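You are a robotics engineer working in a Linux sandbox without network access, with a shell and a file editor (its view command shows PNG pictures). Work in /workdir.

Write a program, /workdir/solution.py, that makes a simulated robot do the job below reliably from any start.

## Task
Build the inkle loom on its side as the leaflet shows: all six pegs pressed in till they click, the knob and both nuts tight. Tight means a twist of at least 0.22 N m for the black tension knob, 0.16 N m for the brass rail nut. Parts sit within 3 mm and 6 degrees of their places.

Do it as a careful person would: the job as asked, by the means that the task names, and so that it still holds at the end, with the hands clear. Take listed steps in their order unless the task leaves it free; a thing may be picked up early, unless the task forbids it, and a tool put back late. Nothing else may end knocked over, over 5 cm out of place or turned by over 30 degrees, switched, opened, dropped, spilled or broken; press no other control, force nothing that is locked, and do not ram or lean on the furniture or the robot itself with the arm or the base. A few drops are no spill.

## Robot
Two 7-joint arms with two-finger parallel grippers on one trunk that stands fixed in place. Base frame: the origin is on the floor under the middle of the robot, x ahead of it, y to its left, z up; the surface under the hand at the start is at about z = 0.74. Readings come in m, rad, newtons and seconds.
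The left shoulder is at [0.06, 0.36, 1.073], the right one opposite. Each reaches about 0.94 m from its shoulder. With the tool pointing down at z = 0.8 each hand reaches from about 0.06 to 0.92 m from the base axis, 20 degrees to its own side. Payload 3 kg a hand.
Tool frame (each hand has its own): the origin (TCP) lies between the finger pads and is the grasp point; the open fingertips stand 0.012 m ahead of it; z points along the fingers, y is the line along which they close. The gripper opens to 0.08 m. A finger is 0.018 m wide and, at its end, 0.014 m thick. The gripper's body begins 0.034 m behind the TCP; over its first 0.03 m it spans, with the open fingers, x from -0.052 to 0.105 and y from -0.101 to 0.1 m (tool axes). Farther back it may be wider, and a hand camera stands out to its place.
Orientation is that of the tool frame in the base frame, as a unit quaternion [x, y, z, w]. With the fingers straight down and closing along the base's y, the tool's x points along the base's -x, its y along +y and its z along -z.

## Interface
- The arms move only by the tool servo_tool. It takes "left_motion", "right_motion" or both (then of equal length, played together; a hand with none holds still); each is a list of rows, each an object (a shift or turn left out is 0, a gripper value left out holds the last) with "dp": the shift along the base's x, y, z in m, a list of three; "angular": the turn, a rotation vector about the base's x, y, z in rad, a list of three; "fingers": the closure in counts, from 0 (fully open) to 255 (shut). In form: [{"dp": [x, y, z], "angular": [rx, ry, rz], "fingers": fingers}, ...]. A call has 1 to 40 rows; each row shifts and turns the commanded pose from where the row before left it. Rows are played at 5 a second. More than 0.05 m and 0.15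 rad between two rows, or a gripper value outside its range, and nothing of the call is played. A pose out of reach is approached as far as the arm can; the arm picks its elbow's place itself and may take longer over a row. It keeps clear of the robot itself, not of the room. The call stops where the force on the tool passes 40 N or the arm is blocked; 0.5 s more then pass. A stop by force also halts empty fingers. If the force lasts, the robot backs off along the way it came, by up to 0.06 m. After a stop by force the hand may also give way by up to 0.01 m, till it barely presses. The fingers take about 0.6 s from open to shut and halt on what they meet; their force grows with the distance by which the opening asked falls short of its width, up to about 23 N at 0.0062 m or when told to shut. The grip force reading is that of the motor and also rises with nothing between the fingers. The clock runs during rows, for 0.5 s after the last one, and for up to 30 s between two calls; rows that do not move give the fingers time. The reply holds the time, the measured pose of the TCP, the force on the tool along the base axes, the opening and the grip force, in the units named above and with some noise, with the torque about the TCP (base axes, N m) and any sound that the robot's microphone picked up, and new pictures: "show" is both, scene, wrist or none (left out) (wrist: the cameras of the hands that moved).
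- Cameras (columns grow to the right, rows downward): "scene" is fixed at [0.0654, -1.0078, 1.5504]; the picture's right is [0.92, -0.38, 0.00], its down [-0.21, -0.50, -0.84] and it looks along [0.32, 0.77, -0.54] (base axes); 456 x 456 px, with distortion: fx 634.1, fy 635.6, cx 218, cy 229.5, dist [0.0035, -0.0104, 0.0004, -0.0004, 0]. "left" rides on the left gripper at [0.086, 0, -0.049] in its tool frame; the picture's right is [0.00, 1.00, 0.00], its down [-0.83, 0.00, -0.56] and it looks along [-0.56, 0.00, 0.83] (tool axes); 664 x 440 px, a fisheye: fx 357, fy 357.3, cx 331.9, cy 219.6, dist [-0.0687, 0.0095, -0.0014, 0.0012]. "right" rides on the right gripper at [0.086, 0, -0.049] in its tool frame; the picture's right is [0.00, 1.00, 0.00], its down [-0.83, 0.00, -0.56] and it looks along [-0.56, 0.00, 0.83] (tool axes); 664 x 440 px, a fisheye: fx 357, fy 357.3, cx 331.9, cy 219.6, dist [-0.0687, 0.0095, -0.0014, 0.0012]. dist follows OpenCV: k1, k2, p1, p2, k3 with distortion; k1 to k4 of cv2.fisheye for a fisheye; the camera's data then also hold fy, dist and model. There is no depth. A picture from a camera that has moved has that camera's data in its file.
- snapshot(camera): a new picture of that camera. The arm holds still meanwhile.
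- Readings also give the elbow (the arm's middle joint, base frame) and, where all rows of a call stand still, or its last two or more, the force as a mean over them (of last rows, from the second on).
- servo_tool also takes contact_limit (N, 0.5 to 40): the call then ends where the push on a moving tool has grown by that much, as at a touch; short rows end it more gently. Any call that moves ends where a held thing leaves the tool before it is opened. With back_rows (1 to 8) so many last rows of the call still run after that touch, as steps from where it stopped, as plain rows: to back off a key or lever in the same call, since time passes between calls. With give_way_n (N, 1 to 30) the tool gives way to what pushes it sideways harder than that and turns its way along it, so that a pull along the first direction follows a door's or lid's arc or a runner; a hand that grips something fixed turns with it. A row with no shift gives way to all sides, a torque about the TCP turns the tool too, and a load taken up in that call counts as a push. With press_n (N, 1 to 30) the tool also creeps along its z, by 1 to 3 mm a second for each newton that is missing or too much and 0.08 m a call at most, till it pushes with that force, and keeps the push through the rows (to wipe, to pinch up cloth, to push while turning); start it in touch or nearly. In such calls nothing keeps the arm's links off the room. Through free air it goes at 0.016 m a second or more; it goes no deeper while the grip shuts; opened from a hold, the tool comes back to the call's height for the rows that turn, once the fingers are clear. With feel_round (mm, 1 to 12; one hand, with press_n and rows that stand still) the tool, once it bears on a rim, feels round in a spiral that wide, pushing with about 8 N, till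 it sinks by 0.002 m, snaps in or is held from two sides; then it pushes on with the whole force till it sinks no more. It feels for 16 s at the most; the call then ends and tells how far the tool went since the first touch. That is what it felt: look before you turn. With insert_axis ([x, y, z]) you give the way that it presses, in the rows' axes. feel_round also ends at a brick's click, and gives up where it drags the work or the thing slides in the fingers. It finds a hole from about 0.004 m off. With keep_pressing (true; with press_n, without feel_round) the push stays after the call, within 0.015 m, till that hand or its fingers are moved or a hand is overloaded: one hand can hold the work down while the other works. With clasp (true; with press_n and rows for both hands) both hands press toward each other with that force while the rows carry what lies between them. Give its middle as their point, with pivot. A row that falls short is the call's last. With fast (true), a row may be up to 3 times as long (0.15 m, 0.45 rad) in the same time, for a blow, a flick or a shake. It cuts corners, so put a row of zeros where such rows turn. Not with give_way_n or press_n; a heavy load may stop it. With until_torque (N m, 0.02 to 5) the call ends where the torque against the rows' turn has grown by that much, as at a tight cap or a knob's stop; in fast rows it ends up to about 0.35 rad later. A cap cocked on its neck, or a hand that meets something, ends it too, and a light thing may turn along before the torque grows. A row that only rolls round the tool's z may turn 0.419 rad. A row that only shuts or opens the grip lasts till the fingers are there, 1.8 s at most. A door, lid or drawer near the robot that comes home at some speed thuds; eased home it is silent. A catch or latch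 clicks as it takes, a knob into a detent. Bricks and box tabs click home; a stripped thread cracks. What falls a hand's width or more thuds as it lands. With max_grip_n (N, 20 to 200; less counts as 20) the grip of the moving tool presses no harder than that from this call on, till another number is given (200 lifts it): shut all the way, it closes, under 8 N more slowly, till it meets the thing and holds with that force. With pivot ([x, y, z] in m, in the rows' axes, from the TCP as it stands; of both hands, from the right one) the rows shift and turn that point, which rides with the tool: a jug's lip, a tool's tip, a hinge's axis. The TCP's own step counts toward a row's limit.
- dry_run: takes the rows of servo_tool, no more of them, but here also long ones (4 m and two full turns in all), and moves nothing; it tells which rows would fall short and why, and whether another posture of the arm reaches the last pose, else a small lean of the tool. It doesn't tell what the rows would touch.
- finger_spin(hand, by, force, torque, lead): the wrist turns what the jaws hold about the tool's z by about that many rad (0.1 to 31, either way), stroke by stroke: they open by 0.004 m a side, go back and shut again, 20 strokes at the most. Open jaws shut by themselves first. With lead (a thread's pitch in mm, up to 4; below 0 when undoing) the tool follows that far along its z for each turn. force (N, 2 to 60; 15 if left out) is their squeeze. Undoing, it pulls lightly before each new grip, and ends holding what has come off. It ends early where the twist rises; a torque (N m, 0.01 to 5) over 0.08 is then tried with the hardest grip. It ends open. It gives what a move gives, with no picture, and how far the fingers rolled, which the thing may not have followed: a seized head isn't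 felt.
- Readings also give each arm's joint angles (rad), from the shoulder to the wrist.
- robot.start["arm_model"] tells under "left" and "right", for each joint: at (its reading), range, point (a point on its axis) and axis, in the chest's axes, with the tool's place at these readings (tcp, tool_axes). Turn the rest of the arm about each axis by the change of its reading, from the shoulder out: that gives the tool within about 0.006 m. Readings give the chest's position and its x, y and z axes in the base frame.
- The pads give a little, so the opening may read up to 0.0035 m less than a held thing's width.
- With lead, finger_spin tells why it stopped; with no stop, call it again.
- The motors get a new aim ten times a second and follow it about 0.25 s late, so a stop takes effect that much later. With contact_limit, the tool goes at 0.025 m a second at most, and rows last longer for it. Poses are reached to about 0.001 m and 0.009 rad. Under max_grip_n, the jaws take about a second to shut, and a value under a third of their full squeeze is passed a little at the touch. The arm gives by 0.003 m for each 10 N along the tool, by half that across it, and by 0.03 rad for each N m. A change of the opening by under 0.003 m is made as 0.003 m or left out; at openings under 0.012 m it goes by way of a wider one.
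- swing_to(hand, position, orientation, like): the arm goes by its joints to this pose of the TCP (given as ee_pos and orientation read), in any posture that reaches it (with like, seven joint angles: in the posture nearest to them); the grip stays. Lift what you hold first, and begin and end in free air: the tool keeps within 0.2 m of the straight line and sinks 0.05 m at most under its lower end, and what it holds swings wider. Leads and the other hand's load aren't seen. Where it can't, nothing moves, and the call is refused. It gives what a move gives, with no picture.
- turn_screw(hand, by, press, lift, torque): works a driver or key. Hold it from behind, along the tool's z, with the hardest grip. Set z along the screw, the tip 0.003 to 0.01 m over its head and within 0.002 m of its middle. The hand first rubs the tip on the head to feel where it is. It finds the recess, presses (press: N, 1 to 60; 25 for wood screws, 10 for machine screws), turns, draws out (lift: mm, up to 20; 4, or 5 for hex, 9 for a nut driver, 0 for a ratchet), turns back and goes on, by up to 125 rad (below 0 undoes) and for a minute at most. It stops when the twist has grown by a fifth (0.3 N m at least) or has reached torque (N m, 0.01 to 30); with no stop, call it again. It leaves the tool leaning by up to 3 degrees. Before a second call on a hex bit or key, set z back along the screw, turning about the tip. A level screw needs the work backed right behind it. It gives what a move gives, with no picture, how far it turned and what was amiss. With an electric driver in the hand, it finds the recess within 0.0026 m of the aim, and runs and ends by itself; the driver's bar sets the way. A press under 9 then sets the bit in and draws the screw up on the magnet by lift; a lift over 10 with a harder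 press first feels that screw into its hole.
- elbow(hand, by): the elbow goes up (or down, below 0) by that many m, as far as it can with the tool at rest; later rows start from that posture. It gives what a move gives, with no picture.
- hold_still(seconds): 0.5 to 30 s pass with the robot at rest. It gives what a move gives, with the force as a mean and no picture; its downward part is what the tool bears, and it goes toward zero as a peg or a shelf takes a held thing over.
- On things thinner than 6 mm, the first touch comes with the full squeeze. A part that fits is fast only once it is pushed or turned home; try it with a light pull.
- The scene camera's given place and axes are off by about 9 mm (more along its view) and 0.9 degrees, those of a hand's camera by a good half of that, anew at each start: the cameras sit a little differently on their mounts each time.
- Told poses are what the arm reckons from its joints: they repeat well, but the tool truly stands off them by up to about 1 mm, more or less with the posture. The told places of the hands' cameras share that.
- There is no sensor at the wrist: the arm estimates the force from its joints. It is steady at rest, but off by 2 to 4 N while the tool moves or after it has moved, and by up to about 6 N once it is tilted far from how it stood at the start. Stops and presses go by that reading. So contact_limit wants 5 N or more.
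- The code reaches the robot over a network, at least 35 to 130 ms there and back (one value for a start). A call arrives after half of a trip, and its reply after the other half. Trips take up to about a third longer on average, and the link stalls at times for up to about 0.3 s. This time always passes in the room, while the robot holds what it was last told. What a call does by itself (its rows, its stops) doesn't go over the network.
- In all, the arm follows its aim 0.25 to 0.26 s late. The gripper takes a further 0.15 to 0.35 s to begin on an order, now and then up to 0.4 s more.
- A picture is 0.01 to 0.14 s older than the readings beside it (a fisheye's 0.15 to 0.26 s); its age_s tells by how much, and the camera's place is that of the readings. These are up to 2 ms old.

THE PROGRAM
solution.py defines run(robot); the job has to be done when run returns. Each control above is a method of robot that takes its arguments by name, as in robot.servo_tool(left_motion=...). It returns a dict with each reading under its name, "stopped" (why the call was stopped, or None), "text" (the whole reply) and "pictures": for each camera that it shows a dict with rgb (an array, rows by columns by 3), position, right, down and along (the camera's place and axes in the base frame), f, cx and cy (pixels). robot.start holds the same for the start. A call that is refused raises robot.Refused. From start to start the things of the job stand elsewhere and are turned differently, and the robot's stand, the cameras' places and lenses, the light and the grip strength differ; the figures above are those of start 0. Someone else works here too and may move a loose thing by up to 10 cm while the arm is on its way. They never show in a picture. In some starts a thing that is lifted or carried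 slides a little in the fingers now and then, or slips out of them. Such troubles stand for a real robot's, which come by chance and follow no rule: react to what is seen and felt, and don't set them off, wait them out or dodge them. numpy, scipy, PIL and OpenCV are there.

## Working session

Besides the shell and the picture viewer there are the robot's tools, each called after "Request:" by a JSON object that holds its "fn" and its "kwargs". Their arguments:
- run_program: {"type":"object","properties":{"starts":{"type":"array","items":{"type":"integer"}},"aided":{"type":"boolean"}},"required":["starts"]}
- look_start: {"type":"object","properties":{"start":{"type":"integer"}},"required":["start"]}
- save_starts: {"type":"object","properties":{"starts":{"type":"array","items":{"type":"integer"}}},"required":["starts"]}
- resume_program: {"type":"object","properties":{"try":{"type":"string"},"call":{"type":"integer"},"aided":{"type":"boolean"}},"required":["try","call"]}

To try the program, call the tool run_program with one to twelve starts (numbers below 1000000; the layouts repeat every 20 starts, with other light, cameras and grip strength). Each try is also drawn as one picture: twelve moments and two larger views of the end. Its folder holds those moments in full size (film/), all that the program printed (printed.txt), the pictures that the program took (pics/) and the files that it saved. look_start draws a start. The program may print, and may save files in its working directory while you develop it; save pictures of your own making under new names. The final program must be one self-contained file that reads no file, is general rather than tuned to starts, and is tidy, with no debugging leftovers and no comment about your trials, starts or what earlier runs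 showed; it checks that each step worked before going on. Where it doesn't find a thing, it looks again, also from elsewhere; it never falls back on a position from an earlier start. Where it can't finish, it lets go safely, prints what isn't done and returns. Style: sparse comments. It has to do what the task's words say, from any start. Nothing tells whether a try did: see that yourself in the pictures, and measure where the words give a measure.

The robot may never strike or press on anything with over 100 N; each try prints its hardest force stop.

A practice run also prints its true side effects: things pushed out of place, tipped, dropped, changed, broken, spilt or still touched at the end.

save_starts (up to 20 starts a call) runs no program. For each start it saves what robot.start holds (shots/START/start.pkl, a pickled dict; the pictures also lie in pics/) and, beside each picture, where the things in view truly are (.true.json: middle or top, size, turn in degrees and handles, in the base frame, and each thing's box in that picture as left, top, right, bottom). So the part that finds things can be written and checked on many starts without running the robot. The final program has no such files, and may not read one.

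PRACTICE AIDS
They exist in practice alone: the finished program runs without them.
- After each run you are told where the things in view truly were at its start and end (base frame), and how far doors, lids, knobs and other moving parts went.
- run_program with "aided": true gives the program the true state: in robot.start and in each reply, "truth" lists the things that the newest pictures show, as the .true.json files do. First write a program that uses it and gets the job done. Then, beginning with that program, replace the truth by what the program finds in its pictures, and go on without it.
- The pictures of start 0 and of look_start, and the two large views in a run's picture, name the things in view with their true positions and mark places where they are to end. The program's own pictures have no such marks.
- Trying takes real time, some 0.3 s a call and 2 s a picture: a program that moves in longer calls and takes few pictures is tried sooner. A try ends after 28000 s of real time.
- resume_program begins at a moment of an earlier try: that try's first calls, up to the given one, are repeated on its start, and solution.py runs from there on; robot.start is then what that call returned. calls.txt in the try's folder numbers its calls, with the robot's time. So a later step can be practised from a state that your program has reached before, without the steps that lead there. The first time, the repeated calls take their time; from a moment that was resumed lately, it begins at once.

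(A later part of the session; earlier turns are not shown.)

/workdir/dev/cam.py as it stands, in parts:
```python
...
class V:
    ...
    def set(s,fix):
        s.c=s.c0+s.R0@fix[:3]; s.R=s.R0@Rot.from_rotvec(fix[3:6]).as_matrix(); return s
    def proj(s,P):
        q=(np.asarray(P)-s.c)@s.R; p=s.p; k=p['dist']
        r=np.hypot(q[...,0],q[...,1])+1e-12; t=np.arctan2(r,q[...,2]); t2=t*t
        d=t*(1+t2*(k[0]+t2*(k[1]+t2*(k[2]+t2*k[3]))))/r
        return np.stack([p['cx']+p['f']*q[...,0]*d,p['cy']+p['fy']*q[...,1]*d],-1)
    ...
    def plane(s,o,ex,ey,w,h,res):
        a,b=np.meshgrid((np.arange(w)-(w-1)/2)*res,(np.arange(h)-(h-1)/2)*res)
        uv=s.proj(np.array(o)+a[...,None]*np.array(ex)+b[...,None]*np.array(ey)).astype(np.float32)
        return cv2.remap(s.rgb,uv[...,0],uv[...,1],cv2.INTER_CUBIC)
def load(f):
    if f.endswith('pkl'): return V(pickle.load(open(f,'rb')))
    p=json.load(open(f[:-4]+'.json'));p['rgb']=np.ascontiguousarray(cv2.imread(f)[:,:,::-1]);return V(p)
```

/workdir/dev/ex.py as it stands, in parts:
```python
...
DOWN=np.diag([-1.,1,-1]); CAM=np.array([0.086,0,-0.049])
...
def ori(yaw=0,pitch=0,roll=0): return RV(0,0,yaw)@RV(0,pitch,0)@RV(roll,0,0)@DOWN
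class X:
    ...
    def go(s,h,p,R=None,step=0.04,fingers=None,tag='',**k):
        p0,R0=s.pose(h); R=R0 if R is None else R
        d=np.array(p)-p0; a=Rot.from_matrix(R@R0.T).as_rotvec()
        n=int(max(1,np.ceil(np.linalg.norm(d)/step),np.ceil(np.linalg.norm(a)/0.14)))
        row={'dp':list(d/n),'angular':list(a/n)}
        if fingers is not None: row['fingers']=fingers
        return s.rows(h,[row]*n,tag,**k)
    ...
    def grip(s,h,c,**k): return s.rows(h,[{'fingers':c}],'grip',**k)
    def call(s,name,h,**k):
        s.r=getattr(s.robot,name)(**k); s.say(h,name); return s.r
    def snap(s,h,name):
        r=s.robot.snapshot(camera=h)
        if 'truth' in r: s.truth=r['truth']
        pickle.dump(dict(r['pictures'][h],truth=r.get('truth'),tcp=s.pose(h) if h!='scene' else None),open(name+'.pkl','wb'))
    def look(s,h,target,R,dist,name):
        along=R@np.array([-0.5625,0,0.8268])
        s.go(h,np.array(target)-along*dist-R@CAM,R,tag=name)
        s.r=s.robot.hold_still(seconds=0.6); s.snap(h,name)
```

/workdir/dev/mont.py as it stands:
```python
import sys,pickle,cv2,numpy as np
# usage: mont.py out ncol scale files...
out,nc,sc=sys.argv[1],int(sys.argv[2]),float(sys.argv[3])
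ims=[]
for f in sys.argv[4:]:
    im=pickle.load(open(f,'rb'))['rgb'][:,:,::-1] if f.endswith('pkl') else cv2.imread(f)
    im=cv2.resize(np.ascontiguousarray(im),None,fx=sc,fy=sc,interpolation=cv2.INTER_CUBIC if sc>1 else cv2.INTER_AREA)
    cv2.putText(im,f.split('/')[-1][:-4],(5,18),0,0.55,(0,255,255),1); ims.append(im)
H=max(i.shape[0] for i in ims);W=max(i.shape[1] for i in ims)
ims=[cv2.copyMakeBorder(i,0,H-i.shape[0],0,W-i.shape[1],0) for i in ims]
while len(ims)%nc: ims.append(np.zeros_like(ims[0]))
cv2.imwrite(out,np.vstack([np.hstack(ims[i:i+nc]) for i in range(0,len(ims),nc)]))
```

View /workdir/dev/a.png

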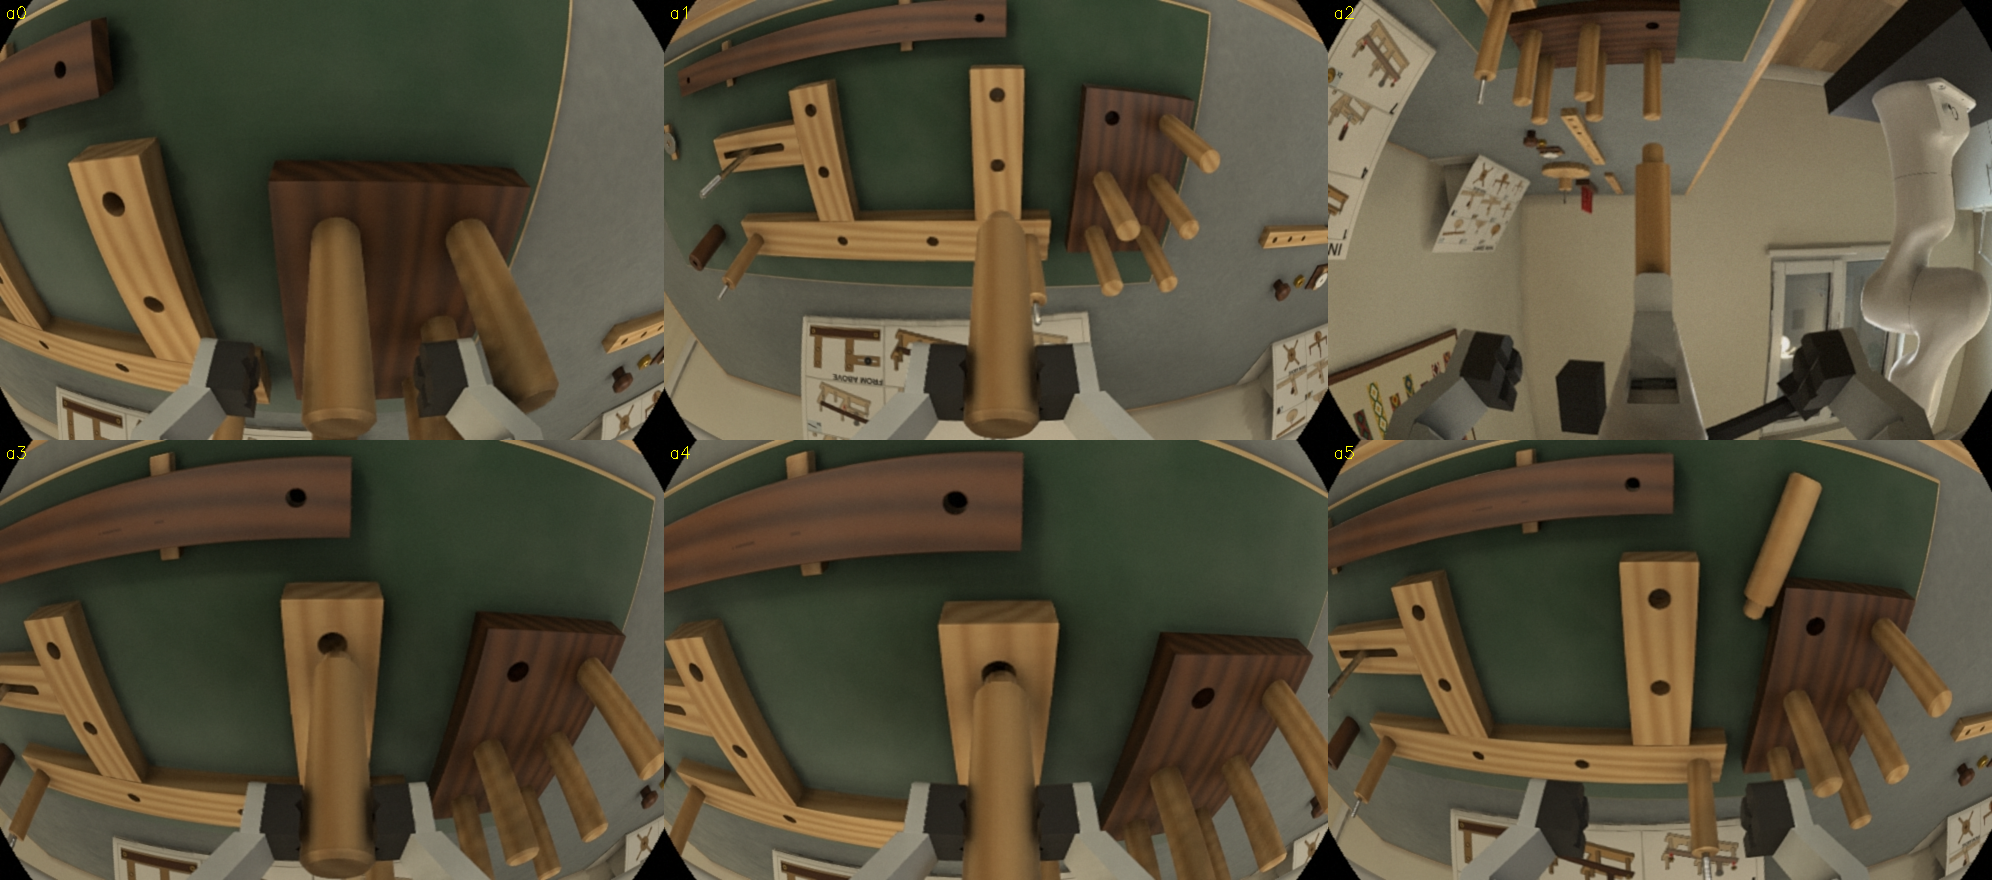

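```bash
cd /workdir; cat > dev/ba.py <<'E'
import sys; sys.path.insert(0,'dev')
from cam import *
from scipy.optimize import least_squares
def hole(v,P):
    res=0.0002;n=161
    im=v.plane(P,[1,0,0],[0,1,0],n,n,res)[...,0].astype(float)
    bg=np.percentile(im,70); 
    m=(im<0.62*bg).astype(np.uint8)
    k,lab,st,ce=cv2.connectedComponentsWithStats(m)
    best=None
    for i in range(1,k):
        d=2*np.sqrt(st[i,4]/np.pi)*res
        if 0.008<d<0.016 and abs(st[i,2]-st[i,3])<8 and st[i,0]>0 and st[i,1]>0 and st[i,0]+st[i,2]<n and st[i,1]+st[i,3]<n:
            best=(v.proj(P+np.r_[(ce[i]-80)*res,0]),d)
    return best
for h in ('right','left'):
  vs=[load(f'runs/005_start0/{h}{i}.pkl') for i in range(12)]
  H=np.array([[ 0.4682,-0.0347,0.7686],[0.5318,-0.0343,0.7683],[0.6148,-0.0338,0.7681],[0.6144,0.0673,0.7672],[0.5308,0.1326,0.7669],[0.467,0.132,0.7673]])
  fix=np.zeros(6)
  for it in range(3):
    obs=[]
    for i,v in enumerate(vs):
        v.set(fix)
        for j,P in enumerate(H):
            b=hole(v,P)
            if b is not None: obs.append((i,j,b[0],b[1]))
    def f(x):
        for v in vs: v.set(x[:6])
        Hh=x[6:].reshape(-1,3)
        return np.concatenate([vs[i].proj(Hh[j])-u for i,j,u,d in obs])
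    r=least_squares(f,np.r_[fix,H.ravel()],x_scale=0.001,loss='soft_l1')
    fix=r.x[:6];H=r.x[6:].reshape(-1,3)
  print(h,len(obs),fix,np.std(r.fun),np.median([o[3] for o in obs]))
  print(H)
  res=r.fun.reshape(-1,2)
  print(np.array([res[[k for k,o in enumerate(obs) if o[0]==i]].mean(0) for i in range(12)]).T.round(2))
  np.save(f'dev/fix0{h}.npy',fix)
  M=np.array([[-35,145],[-35,82],[-35,0],[65,0],[130,82],[130,145.]])/1000
  p0=[dict(v.p) for v in vs]
  def model(x,M=M):
    c,s=np.cos(x[3]),np.sin(x[3]); return np.c_[M@np.array([[c,s],[-s,c]])+x[:2],np.full(len(M),x[2])]
  for mode in ['rigid','rigid+f','rigid+f+c+k','free','free+f+c+k','pnp','pnp+f+c']:
    def f(x):
        for v,p in zip(vs,p0):
            v.set(x[:6]); v.p=dict(p)
            if '+f' in mode: v.p['f']=p['f']*(1+x[10]);v.p['fy']=p['fy']*(1+x[10])
            if '+c' in mode: v.p['cx']+=x[11]*300;v.p['cy']+=x[12]*300; v.p['dist']=np.array(p['dist'])+[x[13],0,0,0]
        MM=M+x[14:26].reshape(-1,2)*('free' in mode or 'pnp' in mode)
        Hh=model(x[6:10],MM)
        e=[]
        if 'pnp' in mode:
            for i,v in enumerate(vs): v.set(x[:6]+x[26+6*i:32+6*i])
            e=[x[26:]/np.tile([4e-4]*3+[5e-4]*3,12)*0.1]
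        return np.concatenate([vs[i].proj(Hh[j])-u for i,j,u,d in obs]+[x[10:26]]+e)
    x0=np.r_[fix,0.614,0,0.77,np.pi/2,np.zeros(16+72*('pnp' in mode))]
    r=least_squares(f,x0,x_scale=0.001)
    print(mode,r.x[:6],r.x[6:10],r.x[10:14],np.std(r.fun[:2*len(obs)]).round(3))
    if mode in('free','pnp'): print(((M+r.x[14:26].reshape(-1,2))*1000).T.round(1))
E
python3 dev/ba.py
```

```text
right 72 [ 0.0005  0.0011  0.0093 -0.0003  0.0078  0.005 ] 0.14230282837738728 0.012237581794994477
[[ 0.469  -0.0347  0.7687]
 [ 0.5321 -0.0341  0.7688]
 [ 0.6142 -0.0334  0.7691]
 [ 0.6133  0.0667  0.7691]
 [ 0.5305  0.1311  0.7688]
 [ 0.4674  0.1306  0.7688]]
[[ 0.14  0.03 -0.16 -0.22  0.17  0.09  0.03  0.11 -0.2  -0.23  0.02  0.18]
 [-0.01 -0.17 -0.03  0.06  0.04  0.13 -0.08  0.   -0.15  0.13  0.09 -0.01]]
rigid [0.0004 0.0013 0.0096 0.0002 0.0078 0.0049] [0.6138 0.0017 0.7689 1.5802] [0. 0. 0. 0.] 0.176
rigid+f [0.0004 0.0013 0.0092 0.0003 0.008  0.0049] [0.6138 0.0017 0.7689 1.5802] [0.0017 0.     0.     0.    ] 0.175
rigid+f+c+k [0.0005 0.0012 0.0092 0.0008 0.0125 0.005 ] [0.6138 0.0017 0.7689 1.5802] [ 0.0019  0.0055 -0.0009 -0.0017] 0.171
free [ 0.0005  0.0012  0.0093 -0.      0.0078  0.005 ] [0.6138 0.0017 0.7689 1.5801] [ 0. -0.  0. -0.] 0.147
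[[-35.1 -35.1 -35.2  65.  130.1 130.2]
 [145.1  82.1  -0.2  -0.2  82.1 145.2]]
free+f+c+k [ 0.0005  0.0012  0.0093 -0.0001  0.0121  0.0052] [0.6138 0.0017 0.7689 1.5801] [-0.0003  0.005   0.0002  0.0003] 0.144
pnp [ 0.0007  0.001   0.0094 -0.      0.0069  0.0069] [0.6136 0.0016 0.7687 1.578 ] [-0. -0.  0.  0.] 0.054
[[-35.1 -35.1 -35.2  65.  130.1 130.2]
 [145.1  82.1  -0.2  -0.2  82.1 145.2]]
pnp+f+c [ 0.0008  0.001   0.0096 -0.      0.0109  0.0072] [0.6136 0.0016 0.7687 1.5778] [-0.0004  0.0047 -0.0001 -0.0007] 0.052
left 72 [-0.0018 -0.0018  0.0046 -0.0068  0.0012 -0.0053] 0.14325606757435447 0.012313295987019442
[[ 0.4691 -0.0356  0.769 ]
 [ 0.532  -0.0349  0.7691]
 [ 0.614  -0.0342  0.7692]
 [ 0.6131  0.0658  0.7692]
 [ 0.5304  0.1299  0.7692]
 [ 0.4675  0.1294  0.7692]]
[[-0.01  0.17  0.04  0.16 -0.14 -0.25 -0.13  0.07 -0.01  0.    0.01  0.06]
 [-0.12  0.1   0.16  0.03 -0.04  0.2   0.   -0.16 -0.17 -0.02 -0.06  0.08]]
rigid [-0.0018 -0.0017  0.0045 -0.0066  0.001  -0.0054] [0.6137 0.0008 0.7691 1.5802] [0. 0. 0. 0.] 0.154
rigid+f [-0.0018 -0.0017  0.0039 -0.0065  0.0013 -0.0054] [0.6137 0.0008 0.7691 1.5803] [0.0025 0.     0.     0.    ] 0.15
rigid+f+c+k [-0.0018 -0.0017  0.0042 -0.0065  0.0061 -0.0053] [0.6137 0.0008 0.7691 1.5803] [ 0.0014  0.0058  0.     -0.0003] 0.147
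free [-0.0018 -0.0018  0.0046 -0.0068  0.001  -0.0054] [0.6137 0.0008 0.7691 1.5802] [ 0.  0.  0. -0.] 0.144
[[-35.  -34.9 -35.   65.  129.9 130. ]
 [144.9  82.1  -0.   -0.1  82.1 145. ]]
free+f+c+k [-0.0017 -0.0018  0.0044 -0.0067  0.0089 -0.0052] [0.6137 0.0008 0.7691 1.5802] [ 0.0008  0.0092 -0.     -0.0007] 0.135
pnp [-0.0014 -0.0017  0.0044 -0.0067 -0.0003 -0.0043] [0.6137 0.0007 0.7692 1.5788] [ 0. -0. -0. -0.] 0.058
[[-35.  -35.  -35.1  65.  130.  130.1]
 [145.   82.1  -0.   -0.1  82.1 145. ]]
pnp+f+c [-0.0013 -0.0019  0.0041 -0.0078  0.0033 -0.0042] [0.6137 0.0007 0.7691 1.5788] [ 0.0038  0.0042  0.0006 -0.003 ] 0.05
```

```bash
cd /workdir; cat > solution.py <<'E'
import sys; sys.path.insert(0,'/workdir/dev')
from ex import *
def run(robot):
    x=X(robot); h='right'
    x.go('left',[0.4,0.5,1.1],DOWN)
    i=0
    for yaw,pitch,d,t in [(0,-0.5,0.18,[0.5,-0.12,0.85]),(1.3,-0.5,0.18,[0.5,-0.12,0.85]),(0.,-0.5,0.17,[0.615,-0.16,0.86]),(1.3,-0.5,0.17,[0.615,-0.16,0.86]),
        (0.,-0.5,0.17,[0.615,0.16,0.86]),(1.0,-0.4,0.19,[0.615,0.16,0.87]),
        (0,0.55,0.25,[0.403,-0.043,0.77]),(0,0.55,0.17,[0.403,-0.2,0.77]),(0,0.55,0.17,[0.403,0.11,0.77]),(0,0.55,0.14,[0.476,-0.33,0.76]),(0,0.55,0.15,[0.63,-0.28,0.79]),(0,0.55,0.13,[0.549,-0.395,0.76]),
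        (0,-0.65,0.19,[0.5,-0.36,0.79]),(1.2,-0.65,0.19,[0.62,-0.33,0.79])]:
        x.look(h,t,ori(yaw,pitch),d,f'v{i}'); i+=1
    x.go(h,[0.5,-0.35,0.95],DOWN)
    x.go('left',[0.45,0.2,1.0],DOWN)
    for name,p in (('nut',[0.657,-0.328,0.765]),('knob',[0.48,-0.378,0.765]),('sleeve',[0.619,-0.256,0.815])):
        p=np.array(p)
        x.go(h,p+[0,0,0.12],DOWN,fingers=60)
        x.go(h,p+[0,0,0.02],DOWN)
        x.go(h,p,DOWN,step=0.01)
        x.grip(h,255)
        x.go(h,p+[0,0,0.12],DOWN)
        x.go(h,[0.5,-0.1,1.0],DOWN)
        x.call('hold_still',h,seconds=0.6)
        x.snap(h,name+'_own')
        x.look('left',[0.5,-0.1,0.99],ori(-1.3,-0.95),0.2,name+'_side')
        x.go(h,p+[0,0,0.12],DOWN)
        x.go(h,p+[0,0,0.02],DOWN)
        x.go(h,p+[0,0,0.0005],DOWN,step=0.01)
        x.grip(h,60)
        x.go(h,p+[0,0,0.12],DOWN)
E
```

```text
(no output)
```

Request:
{"fn": "run_program", "kwargs": {"starts": [0]}}

```text
start 0: the program ran to its end; ended at 100 s after 93 calls; force stops 0; side effects: none; picture: runs/006_start0/film.png
truly, at the start (base frame, m): loom frame middle [0.542, 0.001, 0.812], turned 90.0 degrees; steel loom washer middle [0.473, -0.293, 0.758], turned -90.0 degrees; dark tension sleeve middle [0.619, -0.256, 0.785], turned 100.0 degrees; dark side rail middle [0.403, -0.043, 0.763], turned -90.0 degrees; warp peg middle [0.483, 0.282, 0.801], turned -90.0 degrees; warp peg middle [0.483, 0.227, 0.801], turned -90.0 degrees; warp peg middle [0.543, 0.282, 0.801], turned -90.0 degrees; warp peg middle [0.543, 0.227, 0.801], turned -90.0 degrees; warp peg middle [0.603, 0.282, 0.801], turned -90.0 degrees; warp peg middle [0.603, 0.227, 0.801], turned -90.0 degrees; black tension knob middle [0.48, -0.378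, 0.758], turned -90.0 degrees; brass rail nut middle [0.549, -0.395, 0.758], turned -108.0 degrees; brass rail nut middle [0.657, -0.328, 0.758], turned -97.0 degrees; warp peg holder middle [0.543, 0.254, 0.759], turned -90.0 degrees; loom leaflet middle [0.863, 0.049, 0.873], turned -86.0 degrees; green project board middle [0.533, -0.043, 0.748], turned -90.0 degrees
truly, at the end (base frame, m): loom frame middle [0.594, -0.146, 0.812], turned 115.0 degrees; steel loom washer middle [0.473, -0.293, 0.758], turned -90.0 degrees; dark tension sleeve middle [0.628, -0.346, 0.785], turned 76.0 degrees; dark side rail middle [0.403, -0.043, 0.763], turned -90.0 degrees; warp peg middle [0.483, 0.282, 0.801], turned -90.0 degrees; warp peg middle [0.483, 0.227, 0.801], turned -90.0 degrees; warp peg middle [0.543, 0.282, 0.801], turned -90.0 degrees; warp peg middle [0.543, 0.227, 0.801], turned -90.0 degrees; warp peg middle [0.603, 0.281, 0.801], turned -90.0 degrees; warp peg middle [0.603, 0.226, 0.801], turned -90.0 degrees; black tension knob middle [0.48, -0.378, 0.758], turned -90.0 degrees; brass rail nut middle [0.549, -0.395, 0.758], turned -108.0 degrees; brass rail nut middle [0.662, -0.329, 0.758], turned -87.0 degrees; green project board middle [0.533, -0.043, 0.748], turned -90.0 degrees; warp peg holder middle [0.543, 0.254, 0.759], turned -90.0 degrees; loom leaflet middle [0.863, 0.049, 0.873], turned -86.0 degrees
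, -0.6, 2.1] T [0.14, -0.29, 0.12] w 0.0616 0.1 stop None ['right hand out of reach, approached as far as the arm can: row 1 (row 1: joint 3, 7 at its end (1 is at the shoulder); short by 0.007 m and 0.035 rad)']
grip right t 90.7 [0.5233, -0.368, 0.8742] [-0.19, 0.963, 0.097, 0.167] F [-0.5, -0.6, 2.1] T [0.15, -0.29, 0.12] w 0.0 18.0 stop None []
 right t 91.5 [0.5236, -0.367, 0.8755] [-0.185, 0.963, 0.096, 0.167] F [-0.8, -0.6, 0.7] T [0.15, -0.32, 0.1] w 0.0 18.1 stop None ['right hand out of reach, approached as far as the arm can: row 1 (row 1: joint 3, 7 at its end (1 is at the shoulder); short by 0.038 m and 0.14 rad)']
 right t 92.3 [0.5223, -0.3617, 0.8778] [-0.185, 0.963, 0.099, 0.17] F [-0.1, 0.4, 1.4] T [0.04, -0.18, 0.02] w 0.0 18.2 stop None ['right hand out of reach, approached as far as the arm can: row 1 (row 1: joint 3, 7 at its end (1 is at the shoulder); short by 0.031 m and 0.07 rad)']
hold_still right t 93.4 [0.5224, -0.3618, 0.8777] [-0.185, 0.963, 0.1, 0.169] F [-0.1, 0.4, 1.4] T [0.05, -0.19, 0.02] w 0.0 18.5 stop None []
sleeve_side left t 94.3 [0.4706, 0.0057, 1.036] [0.535, 0.71, -0.277, 0.364] F [1.4, 5.4, -2.8] T [-0.69, -0.14, -0.16] w 0.0799 0.1 stop None []
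 right t 96.3 [0.5228, -0.3605, 0.8773] [-0.181, 0.964, 0.099, 0.17] F [0.2, 0.5, 0.7] T [0.02, -0.2, 0.04] w 0.0 17.8 stop None ['right hand out of reach, approached as far as the arm can: row 1 (row 1: joint 3, 7 at its end (1 is at the shoulder); short by 0.037 m and 0.14 rad)']
 right t 97.1 [0.5236, -0.3582, 0.8763] [-0.181, 0.964, 0.099, 0.17] F [-1.6, 0.4, -1.0] T [-0.01, -0.42, 0.09] w 0.0 18.0 stop None ['right hand out of reach, approached as far as the arm can: row 1 (row 1: joint 3, 7 at its end (1 is at the shoulder); short by 0.035 m and 0.14 rad)']
 right t 97.8 [0.5253, -0.3572, 0.8743] [-0.176, 0.964, 0.102, 0.172] F [-1.6, 1.4, 1.5] T [-0.13, -0.29, 0.06] w 0.0 18.1 stop None ['right hand out of reach, approached as far as the arm can: row 1 (row 1: joint 3, 7 at its end (1 is at the shoulder); short by 0.007 m and 0.035 rad)']
grip right t 99.0 [0.5253, -0.3574, 0.8743] [-0.176, 0.964, 0.102, 0.172] F [-1.5, 1.4, 1.5] T [-0.13, -0.28, 0.05] w 0.0613 0.1 stop None []
 right t 99.8 [0.5259, -0.3557, 0.8745] [-0.176, 0.964, 0.102, 0.172] F [-1.9, 0.8, -1.0] T [0.01, -0.42, -0.04] w 0.0613 0.1 stop None ['right hand out of reach, approached as far as the arm can: row 1 (row 1: joint 3, 7 at its end (1 is at the shoulder); short by 0.036 m and 0.14 rad)']
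```

```bash
cd /workdir; head -32 runs/006_start0/printed.txt | cut -c1-330; python3 dev/mont.py dev/a.png 4 0.7 runs/006_start0/v{0,1,2,3,4,5,6,7,8,9,10,11,12,13}.pkl
```

```text
 left t 2.4 [0.3993, 0.4999, 1.0999] [0.0, 1.0, -0.002, 0.001] F [1.4, -0.3, -1.2] T [0.0, 0.14, 0.01] w 0.0799 0.1 stop None []
v0 right t 4.2 [0.4379, -0.1203, 0.9307] [0.0, 0.969, -0.002, 0.248] F [0.4, 0.2, 0.5] T [0.02, -0.26, 0.19] w 0.0799 0.1 stop None []
v1 right t 8.8 [0.483, -0.1787, 0.9302] [-0.587, 0.771, 0.149, 0.198] F [-0.2, 0.0, 0.2] T [0.13, -0.12, 0.24] w 0.0799 0.1 stop None []
v2 right t 12.9 [0.5628, -0.1606, 0.9365] [0.004, 0.969, 0.001, 0.247] F [-0.5, -0.6, -0.3] T [-0.01, -0.4, 0.01] w 0.0799 0.0 stop None []
v3 right t 16.7 [0.6003, -0.2103, 0.9354] [-0.588, 0.769, 0.15, 0.199] F [-1.3, 1.9, 0.6] T [-0.14, -0.21, -0.03] w 0.0799 0.0 stop None []
v4 right t 20.5 [0.5662, 0.1174, 0.9351] [-0.074, 0.968, 0.018, 0.241] F [0.0, 0.9, 1.8] T [-0.08, -0.09, -0.01] w 0.0799 0.2 stop None ['right hand out of reach, approached as far as the arm can: row 9 (row 9: joint 1 at its end (1 is at the shoulder); short by 0.006 m and 0.017 rad)']
v5 right t 23.7 [0.582, 0.1084, 0.9612] [-0.47, 0.859, 0.095, 0.176] F [0.3, 1.5, -0.2] T [-0.07, -0.13, -0.06] w 0.0799 0.1 stop None []
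v6 right t 27.5 [0.4391, -0.0432, 0.9336] [0.002, 0.963, 0.002, -0.27] F [1.2, -1.1, -2.1] T [0.22, 0.3, -0.06] w 0.0799 0.0 stop None []
v7 right t 30.4 [0.4413, -0.1994, 0.8522] [-0.001, 0.962, 0.003, -0.272] F [1.7, 0.3, -2.9] T [0.07, 0.32, 0.08] w 0.0799 0.0 stop None []
v8 right t 34.0 [0.4437, 0.0793, 0.8531] [0.002, 0.962, 0.0, -0.273] F [-0.5, 0.5, -1.2] T [0.0, 0.11, 0.1] w 0.0799 0.0 stop None ['right hand out of reach, approached as far as the arm can: row 8 (row 8: joint 1 at its end (1 is at the shoulder); short by 0.031 m and 0.0 rad)']
v9 right t 38.1 [0.5186, -0.3244, 0.8239] [-0.012, 0.964, 0.018, -0.264] F [0.1, 11.7, 24.2] T [1.11, 0.11, 0.41] w 0.0799 0.1 stop None []
v10 right t 41.0 [0.6689, -0.2861, 0.8427] [0.012, 0.961, -0.017, -0.277] F [-0.7, -0.8, -2.1] T [0.03, -0.05, 0.12] w 0.0799 0.0 stop None []
v11 right t 44.4 [0.5913, -0.3939, 0.8031] [-0.002, 0.962, -0.001, -0.274] F [0.2, -1.9, -1.5] T [0.21, 0.17, -0.1] w 0.0799 0.1 stop None []
v12 right t 49.1 [0.4172, -0.3603, 0.8627] [0.001, 0.948, 0.001, 0.319] F [-0.7, 0.5, 0.5] T [-0.1, -0.28, 0.1] w 0.0799 0.1 stop None []
v13 right t 53.4 [0.5657, -0.399, 0.863] [-0.466, 0.824, 0.158, 0.279] F [-1.5, 0.7, 1.0] T [-0.1, -0.31, 0.0] w 0.0799 0.1 stop None ['right hand out of reach, approached as far as the arm can: row 8 (row 8: joint 5, 6 at its end (1 is at the shoulder); short by 0.006 m and 0.035 rad)']
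 right t 56.2 [0.5333, -0.3765, 0.9041] [-0.261, 0.948, 0.087, 0.157] F [-0.3, 0.0, -1.0] T [0.05, -0.32, -0.01] w 0.0799 0.2 stop None ['right hand out of reach, approached as far as the arm can: row 5 (row 5: joint 3, 6, 7 at its end (1 is at the shoulder); short by 0.01 m and 0.105 rad)']
 left t 58.4 [0.4496, 0.2001, 1.0002] [-0.002, 1.0, 0.002, -0.001] F [-1.5, 1.2, -2.4] T [-0.13, -0.08, -0.02] w 0.0799 0.0 stop None []
 right t 59.6 [0.5344, -0.3767, 0.903] [-0.257, 0.949, 0.089, 0.159] F [0.1, 1.4, -1.4] T [-0.03, -0.22, 0.14] w 0.061 0.1 stop None ['right hand out of reach, approached as far as the arm can: row 1 (row 1: joint 3, 6, 7 at its end (1 is at the shoulder); short by 0.026 m and 0.122 rad)']
 right t 60.5 [0.5356, -0.3761, 0.9009] [-0.257, 0.949, 0.089, 0.159] F [-0.3, 1.8, 0.2] T [-0.07, -0.19, 0.12] w 0.061 0.2 stop None ['right hand out of reach, approached as far as the arm can: row 1 (row 1: joint 3, 6, 7 at its end (1 is at the shoulder); short by 0.033 m and 0.122 rad)']
 right t 61.3 [0.537, -0.3757, 0.8982] [-0.25, 0.95, 0.09, 0.161] F [1.3, 0.1, 0.6] T [0.04, -0.15, 0.06] w 0.061 0.1 stop None ['right hand out of reach, approached as far as the arm can: row 1 (row 1: joint 3, 6, 7 at its end (1 is at the shoulder); short by 0.007 m and 0.035 rad)']
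grip right t 62.7 [0.5369, -0.3761, 0.8978] [-0.251, 0.95, 0.09, 0.16] F [1.1, 0.7, -0.4] T [0.06, -0.14, 0.01] w 0.0 16.0 stop None []
 right t 63.4 [0.538, -0.376, 0.8973] [-0.251, 0.95, 0.09, 0.16] F [-0.9, -1.2, -1.8] T [0.3, -0.41, -0.02] w 0.0 16.5 stop None ['right hand out of reach, approached as far as the arm can: row 1 (row 1: joint 3, 6, 7 at its end (1 is at the shoulder); short by 0.025 m and 0.122 rad)']
 right t 64.2 [0.5363, -0.3718, 0.8984] [-0.246, 0.951, 0.092, 0.164] F [0.1, 0.5, -0.1] T [0.1, -0.43, -0.06] w 0.0 16.5 stop None ['right hand out of reach, approached as far as the arm can: row 1 (row 1: joint 3, 6, 7 at its end (1 is at the shoulder); short by 0.033 m and 0.07 rad)']
hold_still right t 65.4 [0.5363, -0.3719, 0.8982] [-0.246, 0.951, 0.092, 0.164] F [0.3, 0.4, -0.3] T [0.12, -0.42, -0.06] w 0.0 15.9 stop None []
nut_side left t 68.4 [0.4709, 0.0055, 1.0359] [0.542, 0.707, -0.275, 0.362] F [1.1, 5.1, -3.6] T [-0.71, -0.21, -0.06] w 0.0799 0.1 stop None []
 right t 70.4 [0.5374, -0.372, 0.8977] [-0.242, 0.952, 0.091, 0.164] F [-0.1, -0.5, 0.3] T [0.21, -0.21, 0.03] w 0.0 15.6 stop None ['right hand out of reach, approached as far as the arm can: row 1 (row 1: joint 3, 6, 7 at its end (1 is at the shoulder); short by 0.025 m and 0.122 rad)']
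 right t 71.2 [0.5391, -0.3716, 0.8957] [-0.242, 0.952, 0.091, 0.164] F [0.0, 0.2, 1.7] T [0.05, -0.09, 0.08] w 0.0 16.7 stop None ['right hand out of reach, approached as far as the arm can: row 1 (row 1: joint 3, 6, 7 at its end (1 is at the shoulder); short by 0.032 m and 0.122 rad)']
 right t 72.0 [0.5407, -0.3717, 0.8926] [-0.237, 0.952, 0.095, 0.167] F [-0.8, 0.2, -0.8] T [0.08, -0.25, 0.0] w 0.0 16.8 stop None ['right hand out of reach, approached as far as the arm can: row 1 (row 1: joint 3, 7 at its end (1 is at the shoulder); short by 0.007 m and 0.035 rad)']
grip right t 73.3 [0.5406, -0.3717, 0.8924] [-0.237, 0.952, 0.095, 0.167] F [-0.2, -0.1, -0.4] T [0.1, -0.19, 0.03] w 0.0616 0.1 stop None []
 right t 74.1 [0.5414, -0.3712, 0.892] [-0.237, 0.952, 0.095, 0.167] F [-0.5, 0.1, -0.6] T [0.07, -0.25, -0.07] w 0.0616 0.1 stop None ['right hand out of reach, approached as far as the arm can: row 1 (row 1: joint 3, 7 at its end (1 is at the shoulder); short by 0.024 m and 0.122 rad)']
 right t 74.9 [0.5387, -0.372, 0.8917] [-0.23, 0.954, 0.094, 0.166] F [-1.4, 0.5, 0.0] T [0.11, -0.33, -0.08] w 0.0616 0.0 stop None ['right hand out of reach, approached as far as the arm can: row 1 (row 1: joint 3, 7 at its end (1 is at the shoulder); short by 0.01 m and 0.122 rad)']
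 right t 75.6 [0.5365, -0.3726, 0.8887] [-0.226, 0.955, 0.094, 0.166] F [-0.8, 2.9, 1.0] T [-0.23, -0.21, -0.08] w 0.0616 0.1 stop None ['right hand out of reach, approached as far as the arm can: row 1 (row 1: joint 3, 7 at its end (1 is at the shoulder); short by 0.021 m and 0.105 rad)']
```

View /workdir/dev/a.png

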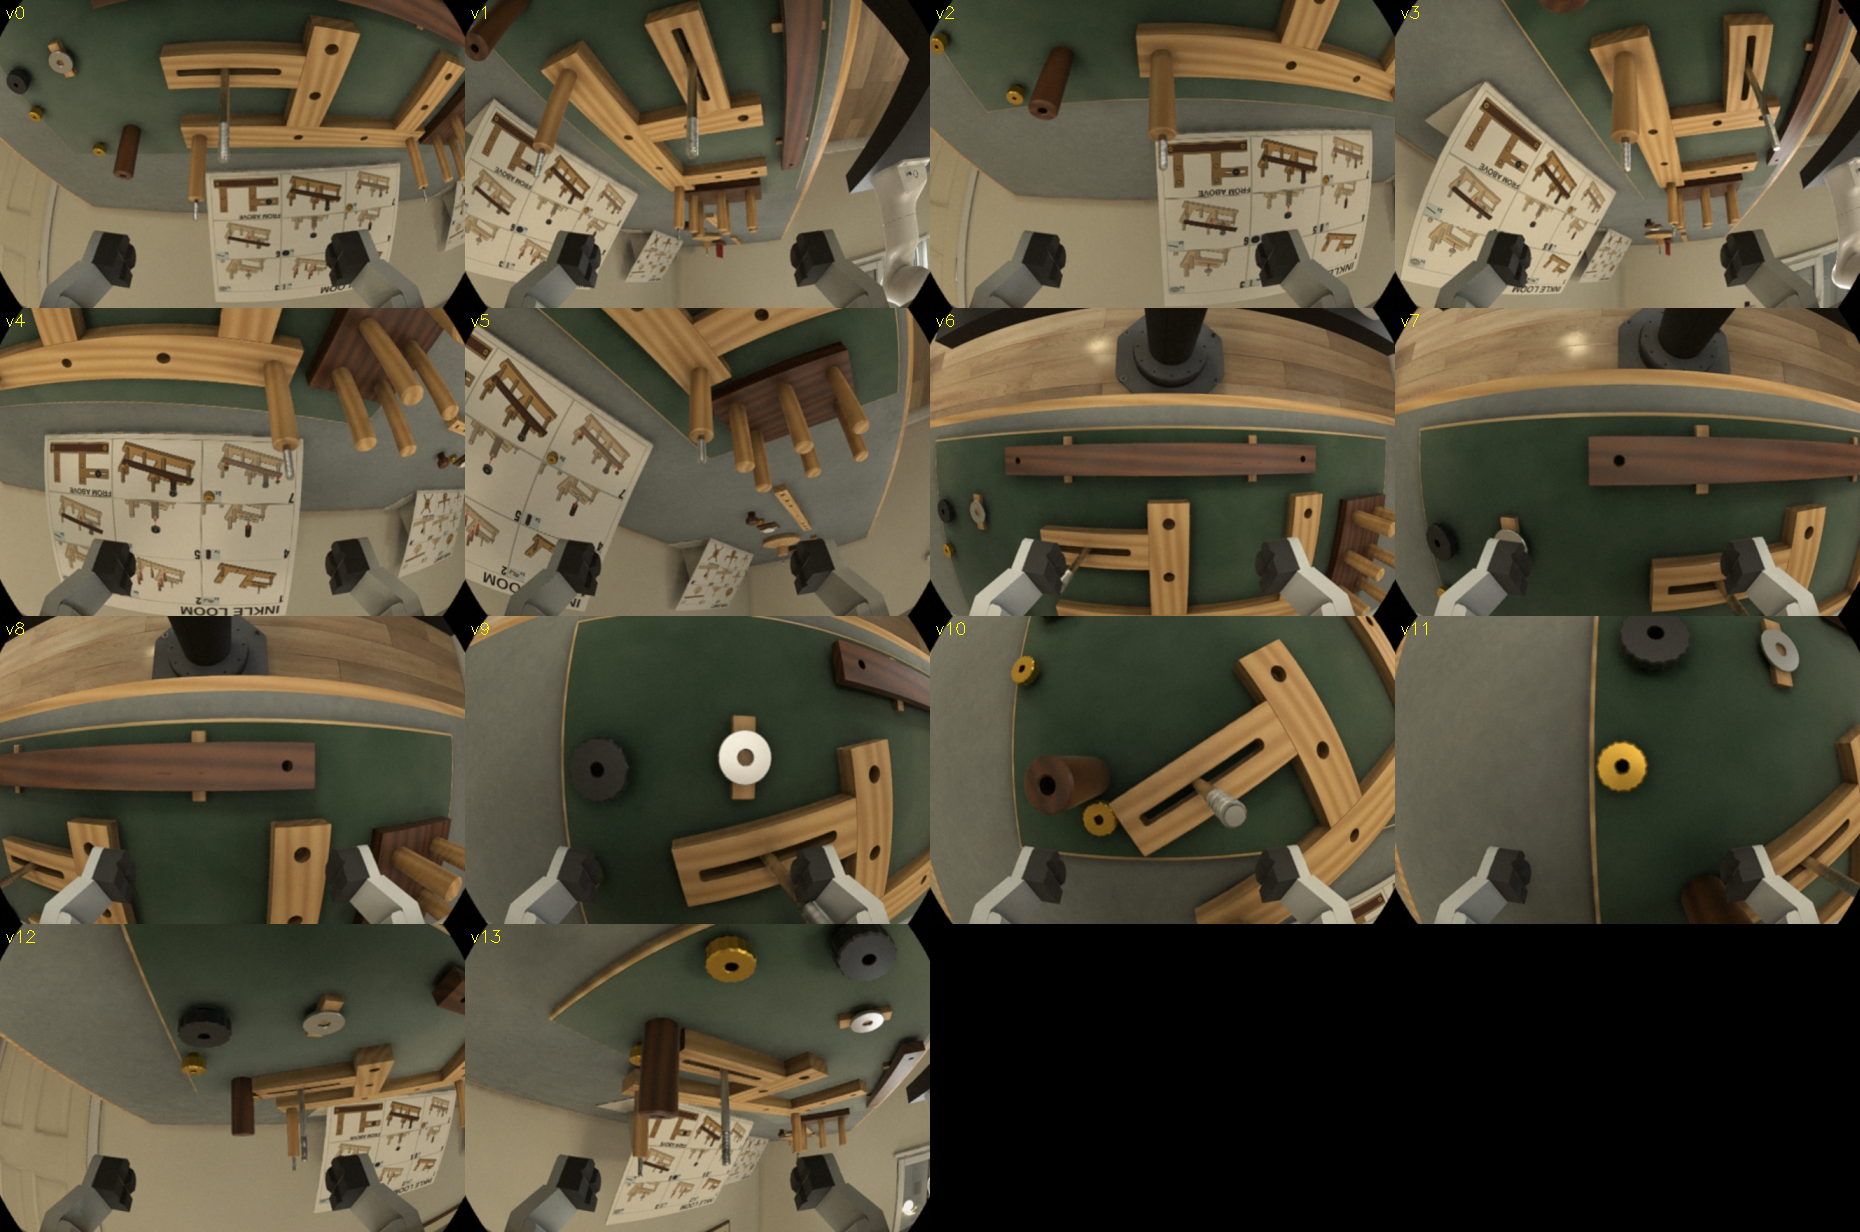

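```bash
cd /workdir; cat > dev/geo.py <<'E'
import sys; sys.path.insert(0,'dev')
from cam import *
fix=np.load('dev/fix0right.npy'); fl=np.load('dev/fix0left.npy')
L=lambda i: load(f'runs/006_start0/v{i}.pkl').set(fix)
O=np.array([0.6138,0.0017,0]);a=1.5795;U=np.array([np.cos(a),np.sin(a),0]);W=np.array([-U[1],U[0],0])
def grid(im,res,w,h,cx=0,cy=0,step=0.005,sy=-1):
    im=np.ascontiguousarray(im[:,:,::-1]); 
    for k in range(-60,61):
        x=int(round((w-1)/2+k*step/res)); y=int(round((h-1)/2+k*step/res))
        if 0<=x<w: cv2.line(im,(x,0),(x,12 if k else 30),(0,255,255),1); cv2.line(im,(x,h-(12 if k else 30)),(x,h),(0,255,255),1)
        if 0<=y<h:
            cv2.line(im,(0,y),(12,y),(0,255,255),1);cv2.line(im,(w-12,y),(w,y),(0,255,255),1)
            if k%2==0: cv2.putText(im,'%.0f'%((cy+sy*k*step)*1000),(14,y+4),0,0.4,(0,255,255),1)
    return im
def side(v,P,w=240,h=900,res=0.00016):
    d=P-v.c;d[2]=0;d/=np.linalg.norm(d);ex=np.cross(d,[0,0,1])
    im=grid(v.plane(P,ex,[0,0,-1],w,h,res),res,w,h,0,P[2])
    cv2.line(im,(w//2,0),(w//2,h),(0,0,255),1)
    return im
ims=[]
B=O-0.122*U+0.113*W+[0,0,0.82]
for i in (0,1): ims.append(side(L(i),B))
for i in (2,3): ims.append(side(L(i),O-0.16*U+[0,0,0.82]))
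for i in (4,5): ims.append(side(L(i),O+0.16*U+[0,0,0.82]))
v=load('runs/005_start0/a2.pkl').set(fix); ims.append(side(v,np.array([0.4805,0.1308,0.98])))
cv2.imwrite('dev/a.png',np.hstack(ims))
ims=[]
for i,P in ((7,[0.403,-0.203,0.769]),(8,[0.403,0.117,0.769]),(9,[0.473,-0.293,0.760]),(9,[0.48,-0.378,0.767]),(11,[0.549,-0.395,0.767]),(10,[0.628,-0.346,0.82])):
    ims.append(grid(L(i).plane(P,[0,1,0],[1,0,0],500,500,0.0001),0.0001,500,500,sy=1))
cv2.imwrite('dev/b.png',np.vstack([np.hstack(ims[:3]),np.hstack(ims[3:])]))
E
python3 dev/geo.py
```

```text
(no output)
```

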